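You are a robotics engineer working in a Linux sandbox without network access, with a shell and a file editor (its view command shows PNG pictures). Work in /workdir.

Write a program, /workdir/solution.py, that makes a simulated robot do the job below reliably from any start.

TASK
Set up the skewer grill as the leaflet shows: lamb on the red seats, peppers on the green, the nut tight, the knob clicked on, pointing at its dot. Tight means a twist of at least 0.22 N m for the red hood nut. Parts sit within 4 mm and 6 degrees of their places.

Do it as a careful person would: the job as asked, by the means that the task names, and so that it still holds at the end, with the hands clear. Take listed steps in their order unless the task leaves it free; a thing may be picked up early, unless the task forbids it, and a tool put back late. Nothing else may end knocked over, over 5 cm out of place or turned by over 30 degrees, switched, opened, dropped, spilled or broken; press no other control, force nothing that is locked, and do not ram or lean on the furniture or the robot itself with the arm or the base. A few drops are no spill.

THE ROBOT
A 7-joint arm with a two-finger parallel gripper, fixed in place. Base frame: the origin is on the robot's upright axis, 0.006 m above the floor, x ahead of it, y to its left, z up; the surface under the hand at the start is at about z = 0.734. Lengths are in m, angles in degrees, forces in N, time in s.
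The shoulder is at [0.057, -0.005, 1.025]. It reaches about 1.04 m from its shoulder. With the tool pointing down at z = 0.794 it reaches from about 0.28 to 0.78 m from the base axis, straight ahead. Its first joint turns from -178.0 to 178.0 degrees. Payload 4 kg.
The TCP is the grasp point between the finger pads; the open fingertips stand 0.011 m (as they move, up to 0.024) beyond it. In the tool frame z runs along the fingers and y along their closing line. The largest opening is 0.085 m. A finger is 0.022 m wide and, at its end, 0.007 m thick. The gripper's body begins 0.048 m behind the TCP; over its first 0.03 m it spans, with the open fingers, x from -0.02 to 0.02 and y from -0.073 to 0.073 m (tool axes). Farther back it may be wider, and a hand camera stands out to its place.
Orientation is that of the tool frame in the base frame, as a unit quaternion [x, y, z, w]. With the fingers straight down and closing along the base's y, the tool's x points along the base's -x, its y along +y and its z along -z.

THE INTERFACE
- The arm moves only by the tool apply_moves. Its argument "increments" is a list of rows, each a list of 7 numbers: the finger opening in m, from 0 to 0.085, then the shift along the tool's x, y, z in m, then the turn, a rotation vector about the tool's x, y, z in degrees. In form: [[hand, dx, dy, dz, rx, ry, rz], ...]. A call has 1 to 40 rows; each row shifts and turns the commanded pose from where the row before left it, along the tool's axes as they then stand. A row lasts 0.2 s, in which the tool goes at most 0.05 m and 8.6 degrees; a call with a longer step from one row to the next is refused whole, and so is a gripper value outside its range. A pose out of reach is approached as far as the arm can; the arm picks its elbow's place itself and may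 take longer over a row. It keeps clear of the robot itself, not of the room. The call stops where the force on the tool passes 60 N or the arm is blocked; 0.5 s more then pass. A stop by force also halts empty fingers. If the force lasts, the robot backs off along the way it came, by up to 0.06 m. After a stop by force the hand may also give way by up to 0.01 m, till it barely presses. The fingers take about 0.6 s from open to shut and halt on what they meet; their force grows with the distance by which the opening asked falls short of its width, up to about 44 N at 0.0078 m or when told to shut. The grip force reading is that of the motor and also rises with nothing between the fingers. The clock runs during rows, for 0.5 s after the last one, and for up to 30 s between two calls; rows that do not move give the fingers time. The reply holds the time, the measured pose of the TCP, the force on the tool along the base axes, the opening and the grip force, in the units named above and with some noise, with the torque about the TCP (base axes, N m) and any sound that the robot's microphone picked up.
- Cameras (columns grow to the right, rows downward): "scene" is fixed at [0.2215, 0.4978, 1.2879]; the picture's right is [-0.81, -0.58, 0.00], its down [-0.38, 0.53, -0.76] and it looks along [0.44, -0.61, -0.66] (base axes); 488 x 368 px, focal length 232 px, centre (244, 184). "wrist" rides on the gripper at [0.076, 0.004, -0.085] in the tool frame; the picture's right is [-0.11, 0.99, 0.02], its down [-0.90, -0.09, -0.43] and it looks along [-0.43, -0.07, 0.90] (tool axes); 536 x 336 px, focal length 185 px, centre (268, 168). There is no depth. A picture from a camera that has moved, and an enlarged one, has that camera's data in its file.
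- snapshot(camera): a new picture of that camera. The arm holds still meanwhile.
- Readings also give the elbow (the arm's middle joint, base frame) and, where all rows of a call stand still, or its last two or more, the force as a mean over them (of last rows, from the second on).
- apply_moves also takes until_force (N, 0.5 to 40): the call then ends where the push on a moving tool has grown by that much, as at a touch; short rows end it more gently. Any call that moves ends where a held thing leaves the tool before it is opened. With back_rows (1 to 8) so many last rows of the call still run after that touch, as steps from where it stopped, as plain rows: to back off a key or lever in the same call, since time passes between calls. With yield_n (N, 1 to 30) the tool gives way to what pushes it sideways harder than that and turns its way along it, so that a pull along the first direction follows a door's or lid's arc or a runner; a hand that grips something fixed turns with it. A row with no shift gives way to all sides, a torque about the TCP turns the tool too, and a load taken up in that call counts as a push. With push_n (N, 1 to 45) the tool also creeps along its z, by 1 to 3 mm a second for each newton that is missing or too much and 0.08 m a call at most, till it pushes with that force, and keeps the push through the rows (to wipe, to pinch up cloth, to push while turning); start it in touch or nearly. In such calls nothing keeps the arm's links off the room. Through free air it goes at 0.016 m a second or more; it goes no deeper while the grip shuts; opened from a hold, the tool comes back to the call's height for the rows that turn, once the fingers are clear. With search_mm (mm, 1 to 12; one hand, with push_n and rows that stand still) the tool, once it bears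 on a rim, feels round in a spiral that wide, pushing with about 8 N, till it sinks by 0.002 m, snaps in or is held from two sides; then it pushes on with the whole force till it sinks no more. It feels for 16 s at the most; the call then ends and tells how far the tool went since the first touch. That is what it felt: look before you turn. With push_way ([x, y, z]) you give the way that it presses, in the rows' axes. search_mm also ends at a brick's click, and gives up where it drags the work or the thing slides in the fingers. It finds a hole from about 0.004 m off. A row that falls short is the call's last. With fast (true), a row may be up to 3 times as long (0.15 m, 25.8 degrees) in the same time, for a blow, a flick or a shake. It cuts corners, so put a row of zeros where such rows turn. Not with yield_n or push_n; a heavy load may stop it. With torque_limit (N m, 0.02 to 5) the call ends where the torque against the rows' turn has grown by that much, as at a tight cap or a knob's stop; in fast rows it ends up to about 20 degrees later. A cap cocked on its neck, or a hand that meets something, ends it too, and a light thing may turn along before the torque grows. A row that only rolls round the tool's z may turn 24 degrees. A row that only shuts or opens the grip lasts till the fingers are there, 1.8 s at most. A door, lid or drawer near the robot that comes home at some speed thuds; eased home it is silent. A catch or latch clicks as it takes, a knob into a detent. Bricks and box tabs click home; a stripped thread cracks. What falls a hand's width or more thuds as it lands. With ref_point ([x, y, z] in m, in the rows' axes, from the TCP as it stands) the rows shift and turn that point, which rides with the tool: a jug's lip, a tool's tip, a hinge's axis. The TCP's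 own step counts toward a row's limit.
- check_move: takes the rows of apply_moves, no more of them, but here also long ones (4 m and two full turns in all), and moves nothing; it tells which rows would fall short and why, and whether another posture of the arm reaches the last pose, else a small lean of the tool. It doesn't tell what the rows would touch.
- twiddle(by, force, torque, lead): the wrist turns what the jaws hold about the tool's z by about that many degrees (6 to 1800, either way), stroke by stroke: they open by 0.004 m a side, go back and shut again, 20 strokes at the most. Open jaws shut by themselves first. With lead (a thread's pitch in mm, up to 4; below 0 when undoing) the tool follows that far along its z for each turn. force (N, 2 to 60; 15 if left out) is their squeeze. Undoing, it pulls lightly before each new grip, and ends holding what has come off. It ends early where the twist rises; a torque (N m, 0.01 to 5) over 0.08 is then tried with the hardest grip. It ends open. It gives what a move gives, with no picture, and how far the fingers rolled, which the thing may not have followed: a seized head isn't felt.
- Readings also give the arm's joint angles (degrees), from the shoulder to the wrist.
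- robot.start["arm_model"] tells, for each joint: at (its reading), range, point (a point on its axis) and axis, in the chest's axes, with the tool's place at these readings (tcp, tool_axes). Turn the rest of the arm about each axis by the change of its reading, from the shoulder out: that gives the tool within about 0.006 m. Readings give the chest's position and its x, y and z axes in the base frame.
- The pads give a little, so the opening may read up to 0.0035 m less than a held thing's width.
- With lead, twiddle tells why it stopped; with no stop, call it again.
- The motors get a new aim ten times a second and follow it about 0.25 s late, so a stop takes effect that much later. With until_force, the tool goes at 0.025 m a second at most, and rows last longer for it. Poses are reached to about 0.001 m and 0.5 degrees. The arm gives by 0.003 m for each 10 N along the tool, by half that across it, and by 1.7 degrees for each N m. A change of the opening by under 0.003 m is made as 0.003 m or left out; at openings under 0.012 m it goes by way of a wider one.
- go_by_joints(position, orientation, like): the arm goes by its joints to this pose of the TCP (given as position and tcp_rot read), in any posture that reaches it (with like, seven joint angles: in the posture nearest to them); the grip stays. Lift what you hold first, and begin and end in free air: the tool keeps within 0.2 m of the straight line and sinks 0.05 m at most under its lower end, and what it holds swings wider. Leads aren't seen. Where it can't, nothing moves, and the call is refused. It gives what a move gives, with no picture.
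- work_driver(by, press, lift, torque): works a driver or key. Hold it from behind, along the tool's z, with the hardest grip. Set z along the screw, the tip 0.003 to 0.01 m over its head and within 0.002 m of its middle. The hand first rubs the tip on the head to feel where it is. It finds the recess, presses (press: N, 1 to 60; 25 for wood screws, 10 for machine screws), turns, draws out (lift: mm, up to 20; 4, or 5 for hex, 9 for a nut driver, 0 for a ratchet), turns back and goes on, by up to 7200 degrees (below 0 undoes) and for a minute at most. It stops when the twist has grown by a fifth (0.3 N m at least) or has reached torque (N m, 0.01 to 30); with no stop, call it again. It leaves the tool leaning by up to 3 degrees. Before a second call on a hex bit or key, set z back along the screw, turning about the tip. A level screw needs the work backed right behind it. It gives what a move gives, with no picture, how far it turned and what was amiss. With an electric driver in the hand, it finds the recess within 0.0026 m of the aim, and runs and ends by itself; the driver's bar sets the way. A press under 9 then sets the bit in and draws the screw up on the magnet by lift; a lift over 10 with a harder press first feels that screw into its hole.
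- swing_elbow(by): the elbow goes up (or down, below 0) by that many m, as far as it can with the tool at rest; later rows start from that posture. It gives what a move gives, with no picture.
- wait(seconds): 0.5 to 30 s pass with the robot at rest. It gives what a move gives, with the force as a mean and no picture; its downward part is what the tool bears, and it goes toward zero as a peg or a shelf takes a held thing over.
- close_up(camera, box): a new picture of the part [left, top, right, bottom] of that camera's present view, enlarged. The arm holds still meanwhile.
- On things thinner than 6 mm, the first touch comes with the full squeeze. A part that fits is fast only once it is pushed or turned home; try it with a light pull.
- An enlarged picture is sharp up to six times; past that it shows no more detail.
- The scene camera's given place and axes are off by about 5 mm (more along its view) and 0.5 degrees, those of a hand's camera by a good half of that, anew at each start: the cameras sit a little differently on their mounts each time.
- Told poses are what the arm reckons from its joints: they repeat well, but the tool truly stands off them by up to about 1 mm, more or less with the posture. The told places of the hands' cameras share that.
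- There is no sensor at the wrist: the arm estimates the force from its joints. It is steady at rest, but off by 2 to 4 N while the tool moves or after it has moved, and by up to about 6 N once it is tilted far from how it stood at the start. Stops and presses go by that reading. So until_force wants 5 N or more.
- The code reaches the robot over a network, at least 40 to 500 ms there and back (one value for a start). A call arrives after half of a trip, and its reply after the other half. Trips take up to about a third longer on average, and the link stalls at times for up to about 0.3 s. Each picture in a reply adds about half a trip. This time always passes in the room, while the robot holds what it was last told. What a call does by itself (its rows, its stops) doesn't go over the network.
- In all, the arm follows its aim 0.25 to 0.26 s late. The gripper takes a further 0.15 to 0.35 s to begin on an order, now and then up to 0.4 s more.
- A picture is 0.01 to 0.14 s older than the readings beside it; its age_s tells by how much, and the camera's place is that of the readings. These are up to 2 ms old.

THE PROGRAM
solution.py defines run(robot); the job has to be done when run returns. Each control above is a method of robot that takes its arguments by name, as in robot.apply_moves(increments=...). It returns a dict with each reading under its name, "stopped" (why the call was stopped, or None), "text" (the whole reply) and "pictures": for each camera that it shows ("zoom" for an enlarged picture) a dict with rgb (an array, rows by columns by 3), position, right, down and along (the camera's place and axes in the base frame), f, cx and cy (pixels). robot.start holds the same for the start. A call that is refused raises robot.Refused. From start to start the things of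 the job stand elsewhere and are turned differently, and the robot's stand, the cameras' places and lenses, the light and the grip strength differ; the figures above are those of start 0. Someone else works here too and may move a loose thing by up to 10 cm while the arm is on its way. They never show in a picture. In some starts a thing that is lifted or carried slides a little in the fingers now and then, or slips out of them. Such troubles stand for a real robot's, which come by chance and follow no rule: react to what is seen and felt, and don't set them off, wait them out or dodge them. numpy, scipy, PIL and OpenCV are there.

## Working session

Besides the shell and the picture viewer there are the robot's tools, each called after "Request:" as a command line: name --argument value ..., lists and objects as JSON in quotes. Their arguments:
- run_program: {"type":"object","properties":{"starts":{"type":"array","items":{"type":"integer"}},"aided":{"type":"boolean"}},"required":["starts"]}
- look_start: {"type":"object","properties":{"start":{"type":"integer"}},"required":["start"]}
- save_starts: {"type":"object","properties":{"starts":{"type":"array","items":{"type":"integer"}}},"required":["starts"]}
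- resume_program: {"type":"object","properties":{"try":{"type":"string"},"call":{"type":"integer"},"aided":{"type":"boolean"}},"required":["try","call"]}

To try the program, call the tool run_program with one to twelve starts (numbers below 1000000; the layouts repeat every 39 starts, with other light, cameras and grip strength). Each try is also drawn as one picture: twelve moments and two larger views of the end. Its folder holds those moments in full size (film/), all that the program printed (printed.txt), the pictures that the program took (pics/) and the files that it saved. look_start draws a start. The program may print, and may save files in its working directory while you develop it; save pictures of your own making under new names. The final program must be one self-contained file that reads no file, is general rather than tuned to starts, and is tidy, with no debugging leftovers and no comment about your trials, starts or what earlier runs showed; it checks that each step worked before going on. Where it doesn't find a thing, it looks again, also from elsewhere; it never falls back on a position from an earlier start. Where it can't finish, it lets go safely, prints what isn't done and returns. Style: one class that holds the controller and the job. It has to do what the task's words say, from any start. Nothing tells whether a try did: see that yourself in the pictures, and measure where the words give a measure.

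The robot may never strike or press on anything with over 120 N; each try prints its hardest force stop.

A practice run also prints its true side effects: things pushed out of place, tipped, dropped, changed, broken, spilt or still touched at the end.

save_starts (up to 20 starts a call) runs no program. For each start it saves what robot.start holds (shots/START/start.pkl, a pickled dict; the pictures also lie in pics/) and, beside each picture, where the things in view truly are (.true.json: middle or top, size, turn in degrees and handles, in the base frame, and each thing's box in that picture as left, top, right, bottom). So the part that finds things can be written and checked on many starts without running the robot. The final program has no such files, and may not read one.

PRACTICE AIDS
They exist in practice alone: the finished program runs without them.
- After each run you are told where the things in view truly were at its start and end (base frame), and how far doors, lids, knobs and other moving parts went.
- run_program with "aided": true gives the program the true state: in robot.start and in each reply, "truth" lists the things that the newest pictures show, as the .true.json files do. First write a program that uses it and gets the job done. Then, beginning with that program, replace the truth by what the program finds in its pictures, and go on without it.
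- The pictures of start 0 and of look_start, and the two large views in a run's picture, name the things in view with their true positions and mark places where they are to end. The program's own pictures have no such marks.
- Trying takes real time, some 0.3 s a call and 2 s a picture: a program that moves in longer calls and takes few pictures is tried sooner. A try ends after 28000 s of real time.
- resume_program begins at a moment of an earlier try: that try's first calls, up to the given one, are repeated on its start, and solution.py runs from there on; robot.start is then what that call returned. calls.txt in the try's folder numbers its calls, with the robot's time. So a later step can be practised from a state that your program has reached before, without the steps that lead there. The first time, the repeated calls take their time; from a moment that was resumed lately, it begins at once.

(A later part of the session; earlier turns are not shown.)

```bash
cd /workdir && cat src/00_head.py src/10_geometry.py src/35_parts.py src/50_arm.py
```

```text
"""Sets up the skewer grill: cups, guard, skewers, hood, then nut and knob.

Every part is found by fitting a model of its shape to several pictures of the
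hand camera, which is first calibrated on the grill. Grips and ways are planned
against a model of the hand and of all that was seen. Each step is checked by
sight or touch, and done again if it failed. Lengths are in metres and angles in
degrees; shapes are given at nominal size and scaled by the measured grill.
"""
import functools
import itertools
from types import SimpleNamespace as Record

import cv2
import numpy as np
from scipy import ndimage
from scipy.spatial.transform import Rotation

MM = 0.001
X, Y, Z = np.eye(3)
OPEN = 0.085
GREEN, RED, RED_OR_GREEN, YELLOW, VIVID, WARM, WOOD, PALE, DARK = range(9)
SQUARE = 20
TOUCH = 6
FINGER_ROOM = 0.006
REGRIP = 12
TABLE_HEIGHT = 0.74
NO_PLAN = Record(cost=np.inf)
LEVERS = np.array([3, 3, 2, 2, 1, 1, 0.5])


# ---------------------------------------------------------------- geometry

def changed(record, **fields):
    return Record(**{**vars(record), **fields})


def norm(v):
    return np.sqrt(np.sum(np.square(v), axis=-1))


def unit(v):
    return v / np.maximum(norm(v), 1e-12)[..., None]


def dot(a, b):
    return np.sum(a * b, axis=-1)


def apply(matrix, v):
    return np.einsum('...ij,...j->...i', matrix, v)


def transposed(matrix):
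    return np.swapaxes(matrix, -1, -2)


def wrap(angle):
    return (angle + 180) % 360 - 180


def rotation(vector):
    """Matrices of rotation vectors."""
    vector = np.asarray(vector, float)
    matrices = Rotation.from_rotvec(vector.reshape(-1, 3), degrees=True).as_matrix()
    return matrices.reshape(vector.shape + (3,))


def about(axis, angle):
    return rotation(axis * np.asarray(angle, float)[..., None])


def rotation_vector(matrix):
    return Rotation.from_matrix(matrix).as_rotvec(degrees=True)


def angle_between(a, b):
    return np.degrees(np.arccos(np.clip(dot(unit(a), unit(b)), -1, 1)))


def swing(a, b):
    """The shortest rotation that takes direction a to direction b."""
    return about(unit(np.cross(a, b)), angle_between(a, b))


def direction(azimuth, lean=90):
    """Unit vectors that lean from the upright towards an azimuth."""
    azimuth, lean = np.broadcast_arrays(np.radians(azimuth), np.radians(lean))
    return np.stack([np.sin(lean) * np.cos(azimuth), np.sin(lean) * np.sin(azimuth), np.cos(lean)], -1)


def azimuth_of(v):
    return np.degrees(np.arctan2(v[..., 1], v[..., 0]))


def frame(z, towards=(0.8, 0.59, 0.11)):
    """Axes with the given z, and with x as near as can be to 'towards'."""
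    z, towards = np.broadcast_arrays(unit(z), towards)
    y = unit(np.cross(z, towards))
    return np.stack([np.cross(y, z), y, z], -1)


def grid(*values):
    """All combinations of the values, one flat array for each."""
    return [g.ravel() for g in np.meshgrid(*values, indexing='ij')]


def box(centre, axes, half):
    return Record(centre=centre, axes=axes, half=np.array(half), round=False)


def cylinder(origin, axis, radius, low, high):
    return Record(centre=origin + axis * (low + high) / 2, axes=frame(axis),
                  half=np.array([radius, (high - low) / 2]), round=True)


def distance_to(solid, points):
    """Signed distance from points to a box or cylinder."""
    local = np.abs((points - solid.centre) @ solid.axes)
    if solid.round:
        local = np.stack([np.hypot(local[..., 0], local[..., 1]), local[..., 2]], -1)
    beyond = local - solid.half
    return norm(np.maximum(beyond, 0)) + np.minimum(beyond.max(-1), 0)


def clearance(balls, positions, axes, solids, enough=0.03):
    """For each pose, the gap between the solids and balls (x, y, z, radius) that ride on the pose."""
    gaps = np.full(len(positions), enough)
    cells = np.unique(np.floor(balls[:, :3] / 0.07 + 0.5), axis=0, return_inverse=True)[1].ravel()
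    for cell in range(cells.max() + 1):
        group = balls[cells == cell]
        middle = group[:, :3].mean(0)
        reach = np.max(norm(group[:, :3] - middle) + group[:, 3])
        middles = positions + axes @ middle
        for solid in solids:
            near = np.flatnonzero(distance_to(solid, middles) - reach < gaps)
            if len(near):
                points = positions[near, None] + group[:, :3] @ transposed(axes[near])
                gaps[near] = np.minimum(gaps[near], (distance_to(solid, points) - group[:, 3]).min(1))
    return gaps


def ball_row(start, end, radius):
    count = int(norm(np.subtract(end, start)) / max(radius, 0.005)) + 2
    return np.column_stack([np.linspace(start, end, count), np.full(count, radius)])


def fingertip(gap):
    """How far the fingertips stand beyond the TCP at an opening."""
    return np.sqrt(0.0572 ** 2 - (gap / 2 - 0.005) ** 2) - 0.0329


def finger_balls(gap):
    """The fingers and their links as balls in the tool frame."""
    tip, rows = fingertip(gap), []
    for side in (-1, 1):
        pad, back, joint, knuckle = side * (gap / 2 + np.array([0.0035, 0.010, 0.008, 0.025]))
        for x in (-1, -1 / 3, 1 / 3, 1):
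            rows.append(ball_row((x * 0.0078, pad, tip - 0.003), (x * 0.0078, pad, tip - 0.036), 0.0036))
        for x in (-1, 0, 1):
            rows += [ball_row((x * 0.004, back, tip - 0.011), (x * 0.004, back, tip - 0.04), 0.004),
                     ball_row((x * 0.013, joint, tip - 0.044), (x * 0.013, side * 0.013, -0.078), 0.007),
                     ball_row((x * 0.008, joint, tip - 0.044), (x * 0.008, knuckle, tip - 0.051), 0.007),
                     ball_row((x * 0.008, knuckle, tip - 0.051), (x * 0.008, side * 0.067, tip - 0.108), 0.007)]
    return np.vstack(rows)


def body_balls(camera_housing):
    """The palm, the wrist and what is mounted on them as balls in the tool frame."""
    rows = [ball_row((0, -0.015, -0.068), (0, 0.015, -0.068), 0.019),
            ball_row((0, -0.05, -0.095), (0, 0.05, -0.095), 0.02),
            ball_row((0, 0, -0.138), (0, 0, -0.31), 0.05),
            ball_row((0.04, 0, -0.15), camera_housing, 0.014),
            ball_row(camera_housing - 0.008 * Y, camera_housing + 0.008 * Y, 0.028),
            ball_row((0.072, -0.028, -0.198), (0.072, 0.028, -0.198), 0.033)]
    rows += [ball_row((-0.051, y, -0.112), (-0.051, y, -0.142), 0.017) for y in (-0.008, 0.008)]
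    return np.vstack(rows)


# ---------------------------------------------------------------- the arm

def link_motions(arm, joints):
    """Rotation and shift of each link against the arm's zero posture."""
    turned, shift, motions = np.eye(3), np.zeros(3), []
    for axis, point, angle in zip(arm.axis, arm.point, np.moveaxis(joints, -1, 0)):
        step = about(axis, angle)
        shift = shift + apply(turned, point - step @ point)
        turned = turned @ step
        motions.append((turned, shift))
    return motions


def upright_arm(model, chest):
    """The told arm model, brought to the zero posture and into the base frame."""
    arm = Record(axis=unit(np.array(model['axis'])), point=np.array(model['point']) + chest)
    axis, point = joint_lines(arm, -np.array(model['at']))
    turned, shift = link_motions(arm, -np.array(model['at']))[-1]
    limits = np.array(model['range'], float)
    limits[0] = -95, 88  # beyond this the arm comes near its stand's pole
    return Record(axis=axis, point=point, tcp=turned @ (np.array(model['tcp']) + chest) + shift,
                  tool=turned @ np.array(model['tool_axes']).T, limits=limits)


def forward(arm, joints):
    """TCP, tool axes, elbow and wrist at joint angles."""
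    motions = link_motions(arm, joints)
    elbow, wrist = (motions[j][0] @ arm.point[j] + motions[j][1] for j in (3, 5))
    turned, shift = motions[-1]
    return turned @ arm.tcp + shift, turned @ arm.tool, elbow, wrist


def joint_lines(arm, joints):
    """Direction of each joint's axis, and a point on it."""
    motions = link_motions(arm, joints)
    return (np.array([turned @ axis for (turned, _), axis in zip(motions, arm.axis)]),
            np.array([turned @ point + shift for (turned, shift), point in zip(motions, arm.point)]))


def arm_error(lines, zero_errors):
    """The rotation and shift by which the hand stands off its told pose, given the joints' zero errors."""
    turns = lines[0] * zero_errors[:, None]
    return rotation(turns.sum(0)), -np.radians(np.cross(turns, lines[1]).sum(0))


def inverse(arm, positions, axes, swivel):
    """Joint angles for tool poses with the third joint at 'swivel'; NaN where out of reach."""
    def wrist_at(angles):
        turned, shift = link_motions(arm, angles)[3]
        return turned @ arm.point[5] + shift

    wrist = positions + axes @ (arm.tool.T @ (arm.point[5] - arm.tcp))
    upper, lower = arm.point[[3, 5], 2] - arm.point[[1, 3], 2]
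    span = wrist - np.append(arm.point[0, :2], arm.point[1, 2])
    shoulder = wrist - span
    joints = np.zeros((len(wrist), 4))
    joints[:, 2] = swivel
    length = norm(span)
    for _ in range(6):
        cosine = (length ** 2 - upper ** 2 - lower ** 2) / (2 * upper * lower)
        joints[:, 3] = np.degrees(np.arccos(np.clip(cosine, -1, 1)))
        reached = wrist_at(joints) - shoulder
        ahead, aside = reached[:, 0], reached[:, 1]
        wanted = np.sqrt(np.maximum(norm(span[:, :2]) ** 2 - aside ** 2, 0))
        joints[:, 1] += np.degrees(np.arctan2(wanted, span[:, 2]) - np.arctan2(ahead, reached[:, 2]))
        length = length + norm(span) - norm(reached)
    joints[:, 0] = wrap(azimuth_of(span) - azimuth_of(wrist_at(joints) - shoulder))
    rest = transposed(link_motions(arm, joints)[3][0]) @ axes @ arm.tool.T
    hand = np.degrees([-np.arctan2(rest[:, 1, 2], rest[:, 0, 2]), np.arccos(np.clip(rest[:, 2, 2], -1, 1)),
                       -np.arctan2(rest[:, 2, 1], -rest[:, 2, 0])]).T
    missed = norm(wrist_at(joints) - wrist) > 0.002
    return np.where(missed[:, None], np.nan, np.hstack([joints, hand]))


def postures(arm, positions, axes):
    """Joint angles (postures x poses x 7) for several elbow places and both ways of the wrist."""
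    joints = np.array([inverse(arm, positions, axes, swivel) for swivel in (0, -30, 30, -60, 60)])
    flipped = joints * [1, 1, 1, 1, 1, -1, 1] + [0, 0, 0, 0, 180, 0, 180]
    return np.concatenate([joints, wrap(flipped)])


def strain(arm, joints):
    """How awkward postures are; infinite at the joints' ends."""
    room = np.minimum(joints - arm.limits[:, 0], arm.limits[:, 1] - joints)
    room[..., 3] = np.minimum(room[..., 3], (joints[..., 3] - 12) / 2)
    cost = (np.sum(np.maximum(1 - room / 22, 0) ** 2, -1) * 3 + np.abs(joints[..., 2]) / 100
            + (joints[..., 4] / 85) ** 4 + np.maximum(1 - np.abs(joints[..., 5]) / 25, 0) * 3)
    return np.where(np.all(room > 5, -1), cost, np.inf)


# ---------------------------------------------------------------- the things of the job

def band(colour, radius, heights, count=6, lean=90, at=(0, 0, 0)):
    """Spots of a colour round the z axis, as rows of point, normal and colour."""
    azimuth, height = grid(turns(count), heights)
    azimuth = azimuth + 37 * height
    points = (radius * direction(azimuth) + np.outer(height, Z) + at) * MM
    return np.column_stack([points, direction(azimuth, lean), np.full(len(points), colour)])


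def patch(colour, xs, ys, height):
    """Spots of a colour on a level face."""
    return np.column_stack(grid(np.multiply(xs, MM), np.multiply(ys, MM), height * MM, 0, 0, 1, colour))


def turns(count):
    return np.arange(count) * 360 / count


def rod(radius, low, high, **options):
    return turned([(0, low), (radius, low), (radius, high), (0, high)], **options)


def tube(inner, outer, low, high):
    return turned([(outer - 1, low), (outer, low), (outer, high), (inner, high), (inner, low), (outer - 1, low)])


def kind_of(name, **traits):
    """A kind of thing: its shape and coloured spots for the eye, its hull (mm) for the planner."""
    defaults = dict(paint=np.zeros((0, 7)), hull=[], blocks=[], round=True, freedom=np.ones(6), count=1, rests=[],
                    squeeze=OPEN)
    return Record(name=name, **{**defaults, **traits})


def grip(width, height, pitch, depth, cost=0.0, spin=0, final=True):
    """A grip across a part's axis at a height, the fingertips 'depth' beyond that point (mm).

    A positive pitch swings the part's foot towards the camera. A grip that is not 'final'
    serves only to lay the part down where it can be gripped better.
    """
    return Record(width=width * MM, height=height * MM, depth=depth * MM, cost=cost, final=final,
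                  tool=about(Z, spin) @ about(Y, 180 - pitch))


def low_grip(width, height, pitch, lowest, **options):
    """A grip whose fingertips reach down to the height 'lowest'."""
    depth = (height - lowest - 11 * abs(np.sin(np.radians(pitch)))) / np.cos(np.radians(pitch))
    return grip(width, height, pitch, depth, **options)


def handle_grip(pitch, beyond):
    """A grip on a skewer's handle whose fingertips reach 'beyond' its axis."""
    sine, cosine = np.abs(np.sin(np.radians(pitch))), np.cos(np.radians(pitch))
    final = 35 <= pitch <= 60
    return grip(12.6, 134 - 9 * cosine, pitch, (beyond - 11 * abs(cosine)) / sine, final=final,
                cost=(12 - beyond) / 4 + (abs(pitch - 48) / 15 if final else 1))


def skewer(name, seat_colour, food, handle_colour):
    return kind_of(
        name=name, colours=[seat_colour, VIVID], seat_colour=seat_colour, count=3, size=0.05, spacing=1.2 * MM, middle=70 * MM * Z,
        shape=[turned([(0, 0), (0.5, 0), (2.5, 6), (2.5, 119)], drawn='contour'),
               turned([(0, 31), (15, 31), (18, 50), (18, 100), (16, 110), (0, 110)], drawn=None),
               turned([(0, 118), (4.6, 118), (6, 120), (6, 147), (4.6, 150), (0, 150)], drawn='contour')],
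        paint=np.vstack(food + [band(handle_colour, 5, [121, 126, 131, 137, 143, 148]),
                                band(handle_colour, 3, [149], 3, 0)]),
        hull=[(3, 0, 31), (17, 31, 110), (6, 110, 150)], entry=27, squeeze=3.5 * MM, rests=[(90, 15, [], [])],
        grips=[handle_grip(pitch, beyond) for pitch in (37, 48, 59) for beyond in (8.5, 12)]
        + [handle_grip(pitch * side, 8) for pitch in (50, 70, 90, 110, 130) for side in (-1, 1) if pitch * side != 50]
        + [grip(12.6, 134, pitch, 12, cost=3, final=False) for pitch in (-25, 0, 25)])


SIDEWAYS = -135, -90, -45, 45, 90, 135, 180
SEATS = 64 * direction(np.arange(30, 360, 60))
GRILL = kind_of(
    name='grill', size=0.08, round=False, freedom=(1, 1, 1, 0, 0, 1), spacing=3 * MM, middle=45 * MM * Z,
    shape=[turned([(22, 40), (29, 40), (29, 46.2), (28.2, 47), (23, 47), (20.8, 44.8), (20.8, 40), (22, 40)],
                  seat, 'contour') for seat in SEATS]
    + [turned([(0, 41), (22, 41), (22, 50), (14, 50), (14, 199), (3.9, 199), (3.9, 226), (0, 226)], drawn=None)],
    paint=np.vstack([band(RED_OR_GREEN, 25, [46], 8, 0, seat) for seat in SEATS]
                    + [band(PALE, 8, [42], 3, 0, seat) for seat in SEATS]
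< truncated lines 350-405 >
... * MM, middle=11 * MM * Z,
    shape=[turned([(0, 0), (16, 0), (16, 11), (14, 13), (0, 13)], drawn='contour'),
           block((-14.5, -5.5, 10), (14.5, 5.5, 26), 'contour'), block((2.2, -1.6, 26.3), (13.2, 1.6, 26.4), 'contour')],
    paint=np.vstack([band(WARM, 14, [2, 10], 8), patch(WARM, np.arange(-11, -3), 0, 26),
                     patch(PALE, np.arange(4, 12), 0, 26), band(WARM, 11, [0], 5, 180)]),
    grips=[low_grip(11, 22, pitch, 14, cost=abs(pitch) / 20, spin=spin) for pitch in (-28, -16, 0, 16, 28) for spin in (0, 180)]
    + [grip(32, 7, pitch, 4, cost=abs(pitch) / 20, spin=spin, final=False) for pitch in SIDEWAYS for spin in turns(12)],
    entry=12, hull=[(16, 0, 26)], step=1.5, sure=0.6,
    rests=[(0, 11, [0], turns(24)), (28, 14, turns(6), turns(18)), (100, 15, turns(12), turns(12)),
           (180, 15, [0], turns(12) / 2)])


# ---------------------------------------------------------------- the robot at work

def carried(part, position, axes):
    """A part that is given in a frame, seen from outside that frame."""
    return changed(part, origin=position + axes @ part.origin, axes=axes @ part.axes)


def relative(part, position, axes):
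    return carried(part, -position @ axes, axes.T)


def holding(part, grip):
    """A part in the tool frame, as a grip holds it."""
    tcp = grip.height * part.scale * Z + grip.tool[:, 2] * (grip.depth * part.scale - fingertip(grip.width * part.scale))
    return changed(part, origin=-tcp @ grip.tool, axes=grip.tool.T, grip=grip, width=grip.width * part.scale)


def cheapest(plans):
    return min(plans, key=lambda plan: plan.cost)


def required(plan, excuse):
    if np.isinf(plan.cost):
        raise RuntimeError(excuse)
    return plan


def ring(centre, radius):
    return centre + radius * direction(turns(12))


def corners(centre, radius):
    return centre + np.column_stack(grid(*[(-radius, radius)] * 3)) * 0.75


class GrillJob:
    """The robot's controller and the job."""

    def __init__(self, robot):
        self.robot = robot
        start = robot.start
        self.arm = upright_arm(start['arm_model'], np.array(start['chest position']))
        self.errors = np.zeros(13)
        self.palette = self.grill = self.table = self.held = self.doubt = None
        self.read(start)
        self.aim = (self.position, self.axes)
        self.opening = OPEN
        camera = view_of(start['pictures']['wrist'], np.zeros((2, 7, 3)))
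        tool = np.array(start['chest axes']).T @ np.array(start['arm_model']['tool_axes']).T
        self.camera = corrected(changed(camera, told_eye=(camera.told_eye - self.position) @ tool,
                                        told_axes=tool.T @ camera.told_axes), self.errors)
        self.body = body_balls(self.camera.eye - 0.04 * self.camera.axes[:, 2])
        self.fixed, self.loose, self.unknown, self.flats = [], [], [], []
        self.places, self.failures = [], []
        self.twists = itertools.cycle((0, 0, 35, -35, -20))

    # ------------------------------------------------------------ what is where

    def target(self, place):
        """The part that belongs in a place, as it would sit there."""
        return thing(place.kind, in_room(self.grill, place.origin), self.grill.axes @ about(Z, 180), self.grill.scale)

    def fitted(self, but=None):
        return [self.target(place) for place in self.places if place.done and place is not but]

    def assembly(self):
        """The grill as one shape with the parts that sit snugly on it, and the other things."""
        snug = CUP, GUARD, HOOD
        pieces = [changed(piece, at=piece.at + place.origin) for place in self.places
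                  if place.done and place.kind in snug for piece in place.kind.shape]
        kind = changed(GRILL, shape=GRILL.shape + GRILL_DETAILS + pieces, paint=np.zeros((0, 7)))
        return changed(self.grill, kind=kind), [part for part in self.fitted() if part.kind not in snug]

    def things(self, but=None):
        return [part for part in [self.grill] * bool(self.grill) + self.fixed + self.fitted(but) + self.loose
                if part is not but]

    def solids(self, but=None):
        return self.unknown + [solid for part in [self.table] * bool(self.table) + self.things(but)
                               for solid in solids_of(part)]

    def hand(self):
        """The hand and what it holds as balls in the tool frame."""
        return np.vstack([finger_balls(self.gap), self.body] + ([hull_balls(self.held)] if self.held else []))

    # ------------------------------------------------------------ moving

    def read(self, reply):
        self.reply = reply
        self.joints = np.array(reply['joint angles'])
        turned, shift = arm_error(joint_lines(self.arm, self.joints), self.errors[6:])
        self.position = turned @ reply['position'] + shift
        self.axes = turned @ Rotation.from_quat(reply['tcp_rot']).as_matrix()
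        self.gap = reply['finger_gap']
        if reply.get('stopped'):
            self.aim = (self.position, self.axes)
        if self.held and self.gap < max(self.held.gap - 6 * MM, self.opening + MM):
            name, self.held, self.doubt = self.held.kind.name, None, self.position
            raise RuntimeError(f'the {name} slipped out of the fingers')
        return reply

    def rows(self, steps, **options):
        """Runs rows of shift and turn; tells whether they ran to their end."""
        reply = self.read(self.robot.apply_moves(
            increments=[[float(self.opening), *map(float, step)] for step in steps], **options))
        if 'push_n' in options:
            self.aim = (self.position, self.axes)
        return not reply['stopped']

    def move(self, position, axes=None, speed=0.1, **options):
        """A straight move of the tool; tells whether it got there."""
        start, now = self.aim
        axes = now if axes is None else axes
        turn = rotation_vector(now.T @ axes)
        count = int(max(norm(position - start) / (0.2 * speed), norm(turn) / 5)) + 1
        steps = [np.append((position - start) @ now @ rotation(turn * i / count), turn) / count for i in range(count)]
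        self.aim = (position, axes)
        return all(self.rows(steps[first:first + 40], **options) for first in range(0, count, 40))

    def feel_to(self, position, axes=None, slow=0.012):
        """A straight move that is slow at its end and stops at a touch; tells whether it got there."""
        way = position - self.aim[0]
        return ((norm(way) < 1.4 * slow or self.move(position - slow * unit(way), axes, 0.025, until_force=TOUCH))
                and self.move(position, axes, 0.01, until_force=TOUCH))

    def set_fingers(self, opening):
        self.opening = np.clip(opening, 0, OPEN)
        self.rows(np.zeros((1, 6)))

    def posture_clearance(self, joints, balls, solids):
        """The gap of the hand and the forearm to the solids in each posture."""
        positions, axes, elbow, wrist = forward(self.arm, joints)
        forearm = ball_row((0, 0, 0), (0, 0, 0.315), 0.065)
        return np.minimum(clearance(balls, positions, axes, solids),
                          clearance(forearm, wrist, frame(elbow - wrist), solids))

    def raised(self, joints):
        """Postures like the given one, with the tool higher up and, where need be, nearer."""
        position, axes, _, _ = forward(self.arm, joints)
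        found = [joints]
        for rise in (0.06, 0.13, 0.21, 0.3, 0.4):
            places = position + rise * Z - np.outer(np.arange(0, 0.22, 0.03), unit(position * (X + Y)))
            options = inverse(self.arm, places, np.array([axes] * len(places)), joints[2])
            if joints[5] < 0:
                options = wrap(options * [1, 1, 1, 1, 1, -1, 1] + [0, 0, 0, 0, 180, 0, 180])
            good = np.isfinite(strain(self.arm, options)) & (np.abs(options - joints).max(1) < 120)
            found += list(options[good][:1])
        return found

    def route(self, goal):
        """Postures by which the arm gets to a goal posture without touching anything."""
        balls, solids = self.hand(), self.solids()
        ends = np.array([self.joints, goal])
        end_gaps, end_places = self.posture_clearance(ends, balls, solids), forward(self.arm, ends)[0]

        @functools.cache
        def margin(a, b):
            """The least gap on a stretch, leaving out where it widens from that at the route's ends."""
            way = np.linspace(a, b, int(norm(np.subtract(a, b) * LEVERS) / 4) + 4)[1:-1]
            away = norm(forward(self.arm, way)[0][:, None] - end_places)
            gaps = self.posture_clearance(way, balls, solids)
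            return gaps[gaps < np.min(end_gaps - 0.3 * np.abs(end_gaps) - MM + 0.15 * away, 1)].min(initial=1)

        pairs = list(itertools.product(self.raised(self.joints), self.raised(goal)))
        paths = [[self.joints, a, b, goal] for a, b in pairs]
        for a, b in pairs:
            tucked = np.array([(a[0] + b[0]) / 2, 5, 0, 65, 0, 80, (a[6] + b[6]) / 2])
            paths.append([self.joints, a, tucked, b, goal])
        paths.sort(key=lambda path: norm(np.diff(path, axis=0) * LEVERS).sum())
        for needed, path in itertools.product((0.028, 0.016, 0.008, 0.003), paths):
            if all(margin(tuple(a), tuple(b)) >= needed for a, b in itertools.pairwise(path) if a is not b):
                return [b for a, b in itertools.pairwise(path) if a is not b]
        raise RuntimeError('the arm has no free way')

    def swing_to(self, joints, position, axes):
        """A move by the joints; one that bulges far from the straight line is made in halves."""
        half = (self.joints + joints) / 2
        midway, midway_axes, _, _ = forward(self.arm, half)
        if norm(midway - (self.position + position) / 2) > 0.14 or midway[2] < min(self.position[2], position[2]) - 0.03:
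            self.swing_to(half, midway, midway_axes)
            self.swing_to(joints, position, axes)
            return
        turned, shift = arm_error(joint_lines(self.arm, joints), self.errors[6:])
        self.aim = (position, axes)
        self.read(self.robot.go_by_joints(position=((position - shift) @ turned).tolist(), like=joints.tolist(),
                                          orientation=Rotation.from_matrix(turned.T @ axes).as_quat().tolist()))
        if self.reply['stopped']:
            raise RuntimeError(f'the arm was stopped: {self.reply["stopped"]}')

    def travel(self, plan):
        """Goes to the first stop of a plan."""
        for via in self.route(plan.joints)[:-1]:
            self.swing_to(via, *forward(self.arm, via)[:2])
        self.swing_to(plan.joints, plan.stops[0], plan.axes)

    def best_posture(self, stops, axes, costs):
        """Of several straight paths through 'stops' (stops x paths), the cheapest and how to begin it."""
        kept = np.argsort(costs)[:min(np.isfinite(costs).sum(), 1500 // len(stops))]
        if not len(kept):
            return NO_PLAN
        joints = np.array([postures(self.arm, stop[kept], axes[kept]) for stop in stops])
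        swept = np.nan_to_num(np.abs(np.diff(joints, axis=0, prepend=joints[:1])).max((0, 3)))
        costs = (costs[kept] + strain(self.arm, joints).max(0) + (swept / 45) ** 4
                 + np.nan_to_num(np.abs(joints[0] - self.joints).max(-1)) / 200)
        posture, path = np.unravel_index(np.argsort(costs, axis=None)[:30], costs.shape)
        gaps = self.posture_clearance(np.nan_to_num(joints[:, posture, path]).reshape(-1, 7), self.body[:1], self.solids())
        costs = np.where(gaps.reshape(len(stops), -1).min(0) > 0.005, costs[posture, path], np.inf)
        best = costs.argmin()
        index = kept[path[best]]
        return Record(cost=costs[best], index=index, joints=joints[0, posture[best], path[best]],
                      stops=stops[:, index], axes=axes[index])

    # ------------------------------------------------------------ looking

    def shoot(self, points, grain):
        """A picture that holds the points, tiled from close-ups so that a pixel spans about 'grain' (mm)."""
        size = np.array(self.camera.rgb.shape[1::-1], float)
        pixels, depth = project(self.camera, (points - self.position) @ self.axes)
        low, high = np.clip(pixels.min(0), 0, size - 1), np.clip(pixels.max(0) + 1, 1, size)
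        zoom = np.clip(depth.mean() / self.camera.f / (grain * MM), 1, 6)
        tiles = np.clip(np.ceil((high - low) * zoom / size - 0.25), 1, 2)
        zoom = min(np.min(tiles * size / (high - low)), 6)
        tiles = np.minimum(tiles, np.floor(zoom + 0.25))
        step = size / max(zoom, tiles.max())
        corner = np.clip((low + high - tiles * step) / 2, 0, np.maximum(size - tiles * step, 0))
        pictures = [[self.robot.close_up(camera='wrist', box=[*map(float, at), *map(float, np.minimum(at + step, size))])
                     ['pictures']['zoom'] for at in (corner + step * (column, row) for column in range(int(tiles[0])))]
                    for row in range(int(tiles[1]))]
        view = corrected(view_of(pictures[0][0], joint_lines(self.arm, self.joints)), self.errors)
        view.rgb = joined([joined([np.float32(picture['rgb']) for picture in row], 1) for row in pictures], 0)
        view.distance = depth.mean()
        position, axes = self.tool_in(view)
        balls = np.vstack([finger_balls(self.gap), self.body[:3]])
        view.free = outside_balls(view, position + balls[:, :3] @ axes.T, balls[:, 3] + MM)
        self.palette = self.palette or palette_of(view, spread_over(points.mean(0), 0.33, 0.008))
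        return classify(prepare(view), self.palette)

    def tool_in(self, view):
        axes = view.axes @ self.camera.axes.T
        return view.eye - axes @ self.camera.eye, axes

    def settle(self):
        return self.read(self.robot.wait(seconds=0.5))

    def face(self, target, azimuth, lean, distance, roll=None, sight=(-0.14, 0, 1)):
        """Brings the camera to see a target, as nearly as can be from the given side (0: the robot's)."""
        azimuths, leans, spins, scales = grid(turns(12), np.arange(5, 62, 8), turns(24), (1, 1.25))
        ways, bearing = direction(azimuths + azimuth_of(target), leans), azimuth_of(target)
        axes = frame(-ways, direction(bearing)) @ about(Z, spins) @ frame(np.array(sight), X).T
        positions = target + ways * (distance * scales)[:, None] - axes @ self.camera.eye
        costs = angle_between(ways, direction(bearing + 180 + azimuth, lean)) / 5 + 10 * (scales - 1)
        if roll is not None:
            costs += angle_between(axes[:, :, 1], direction(bearing - 90 + roll)) / 10
        costs[clearance(self.hand(), positions, axes, self.solids()) < 0.028] = np.inf
        self.travel(required(self.best_posture(positions[None], axes, costs), 'there is no place to look from'))
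        self.settle()

    def look(self, points, grain, *stance, **options):
        self.face(points.mean(0), *stance, **options)
        return self.shoot(points, grain)
```

```bash
cd /workdir && sed -n 68,140p src/35_parts.py
```

```text
        hull=[(3, 0, 31), (17, 31, 110), (6, 110, 150)], entry=27, squeeze=3.5 * MM, rests=[(90, 15, [], [])],
        grips=[handle_grip(pitch, beyond) for pitch in (37, 48, 59) for beyond in (8.5, 12)]
        + [handle_grip(pitch * side, 8) for pitch in (50, 70, 90, 110, 130) for side in (-1, 1) if pitch * side != 50]
        + [grip(12.6, 134, pitch, 12, cost=3, final=False) for pitch in (-25, 0, 25)])


SIDEWAYS = -135, -90, -45, 45, 90, 135, 180
SEATS = 64 * direction(np.arange(30, 360, 60))
GRILL = kind_of(
    name='grill', size=0.08, round=False, freedom=(1, 1, 1, 0, 0, 1), spacing=3 * MM, middle=45 * MM * Z,
    shape=[turned([(22, 40), (29, 40), (29, 46.2), (28.2, 47), (23, 47), (20.8, 44.8), (20.8, 40), (22, 40)],
                  seat, 'contour') for seat in SEATS]
    + [turned([(0, 41), (22, 41), (22, 50), (14, 50), (14, 199), (3.9, 199), (3.9, 226), (0, 226)], drawn=None)],
    paint=np.vstack([band(RED_OR_GREEN, 25, [46], 8, 0, seat) for seat in SEATS]
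                    + [band(PALE, 8, [42], 3, 0, seat) for seat in SEATS]
                    + [patch(DARK, [110, 128, 144], [-38, -12, 12, 38], 30)]),
    hull=[(98, 0, 40), (93, 40, 47), (14, 47, 199), (4, 199, 228)], blocks=[((88, -44, 0), (150, 44, 30))])
GRILL_DETAILS = [rod(4, 199.5, 227, drawn='contour'), rod(97.5, 0, 39.5, drawn=None),
                 block((90, -44, 29.4), (150, 44, 29.5), 'contour'), rod(3, 30, 42, at=(127, 0, 0), drawn='contour'),
                 rod(3, 30, 30.1, at=(102.5, 0, 0), drawn='contour')]
BOARD = kind_of(
    name='board', size=0.15, round=False, freedom=(1, 1, 0, 0, 0, 1), spacing=4 * MM, middle=np.array([-127, 0, 10]) * MM,
    shape=[block((-287, -140, 9.9), (33, 140, 10), 'contour'), block((-20, -132, 10.5), (20, 132, 38))]
    + [rod(2.8, 38.3, 38.4, at=(0, y, 0), drawn='contour') for y in np.arange(-112.5, 113, 45)],
    paint=patch(WOOD, [-280, -265, -200, -130, -60, 0, 27], [-134, -120, -45, 45, 120, 134], 10),
    blocks=[((-287, -140, 0), (33, 140, 10)), ((-20, -132, 0), (20, 132, 38))])
TABLE = kind_of(
    name='table', size=0.5, round=False, freedom=(1, 1, 0, 0, 0, 1), spacing=20 * MM, middle=np.zeros(3),
    shape=[block((-470, -600, -0.1), (400, 600, 0), 'contour')],
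    blocks=[((-470, -1200, -40), (400, 600, 0)), ((-1500, 605, -700), (600, 700, 1500)),
            ((400, -1200, -700), (500, 700, 1500))])
LEAFLET = kind_of(
    name='leaflet', size=0.15, round=False, freedom=(1, 1, 0, 0, 0, 1), spacing=12 * MM, middle=150 * MM * Z, lean=30.8,
    shape=[block((-0.1, y, 7), (0, y + 0.1, 272), 'contour') for y in np.arange(-205, 206, 102.5)]
    + [block((-0.1, -205, z), (0, 205, z + 0.1), 'contour') for z in (7, 139.5, 272)]
    + [block((1, -214, 0), (1.1, 214, 303.5), 'contour')],
    blocks=[((0, -215, 0), (20, 215, 305))])
CUP = kind_of(
    name='cup', size=0.018, count=6, spacing=2 * MM, middle=15 * MM * Z,
    shape=[turned([(0, 0), (20, 0), (23, 24), (19.7, 24), (16.9, 3.5), (7.1, 3.5), (7.1, 29), (5.7, 29),
                   (3.2, 20), (3.2, 4), (0, 4)])],
    grips=[low_grip(46, 23, pitch, lowest, cost=abs(pitch) / 30 + (lowest - 9.5) / 3)
           for pitch in (-30, -18, 0, 18, 30) for lowest in (9.5, 12)]
    + [grip(46, 20, pitch, 8, cost=abs(pitch) / 20, final=False) for pitch in SIDEWAYS],
    entry=8, hull=[(23, 0, 25), (7, 25, 31)], step=3, sure=0.52,
    rests=[(0, 15, [0], [0]), (24, 14, turns(6), [0]), (83, 22, turns(18), [0]), (163, 15, turns(6), [0])])
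GUARD = kind_of(
    name='guard', size=0.06, spacing=3 * MM, middle=65 * MM * Z, shape=[tube(23, 26, 0, 130)],
    grips=[grip(52, 104, pitch * side, 11, cost=abs(pitch - 50) / 30) for pitch in (40, 52, 65, 80) for side in (-1, 1)]
    + [grip(52, 65, pitch, 11, cost=2, final=False) for pitch in (-90, 90)],
    entry=188, hull=[(26, 0, 130)], step=5, sure=0.52, rests=[(0, 65, [0], [0]), (90, 26, turns(18) / 2, [0])])
HOOD = kind_of(
    name='hood', size=0.08, spacing=3 * MM, middle=15 * MM * Z,
    shape=[turned([(85, 0), (88, 0), (88, 13), (86, 15), (18, 15), (18, 30), (4.6, 30), (4.6, 11), (85, 11), (85, 0)])],
    grips=[low_grip(36, 26, pitch, 17, cost=abs(pitch) / 8) for pitch in (-24, -12, 0, 12, 24)],
    entry=40, hull=[(88, 0, 15), (18, 15, 30)], step=5, sure=0.48, rests=[(0, 15, [0], [0]), (180, 15, [0], [0])])
LAMB = skewer('lamb skewer', RED, [band(RED, 12, [35, 42, 49, 64, 70, 76, 90, 98, 106]), band(PALE, 13, [56.5, 82.5], 8)], VIVID)
PEPPER = skewer('pepper skewer', GREEN, [band(GREEN, 13, [35, 40, 65, 71, 97, 105]), band(YELLOW, 13, [55.5, 86.5], 10),
                                         band(PALE, 13, [46, 77.5])], GREEN)
SKEWERS = LAMB, PEPPER
NUT = kind_of(
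    name='nut', colours=[RED], size=0.014, spacing=1.5 * MM, middle=11 * MM * Z,
    shape=[turned([(0, 0), (16.3, 0), (16.3, 18), (13, 20.5), (7, 21.7), (0, 22)], drawn='contour')],
    paint=np.vstack([band(RED, 14, [2, 16], 10), band(RED, 8, [20], 5, 0), band(RED, 11, [0], 5, 180)]),
    grips=[low_grip(33, 12, pitch, lowest, cost=lowest / 3 + abs(pitch) / 20, final=not pitch and lowest < 5)
           for pitch in (-30, -15, 0, 15, 30) for lowest in (3, 11)]
    + [grip(33, 10, pitch, 4, cost=abs(pitch) / 20 + 4, final=False) for pitch in SIDEWAYS],
    entry=0, hull=[(17, 0, 22)], step=1.5, sure=0.66,
    rests=[(0, 11, [0], [0]), (28, 14, turns(6), [0]), (90, 17, turns(16), [0]), (180, 11, [0], [0])])
KNOB = kind_of(
    name='knob', colours=[VIVID, WOOD], size=0.014, round=False, spacing=1.5 * MM, middle=11 * MM * Z,
    shape=[turned([(0, 0), (16, 0), (16, 11), (14, 13), (0, 13)], drawn='contour'),
           block((-14.5, -5.5, 10), (14.5, 5.5, 26), 'contour'), block((2.2, -1.6, 26.3), (13.2, 1.6, 26.4), 'contour')],
```

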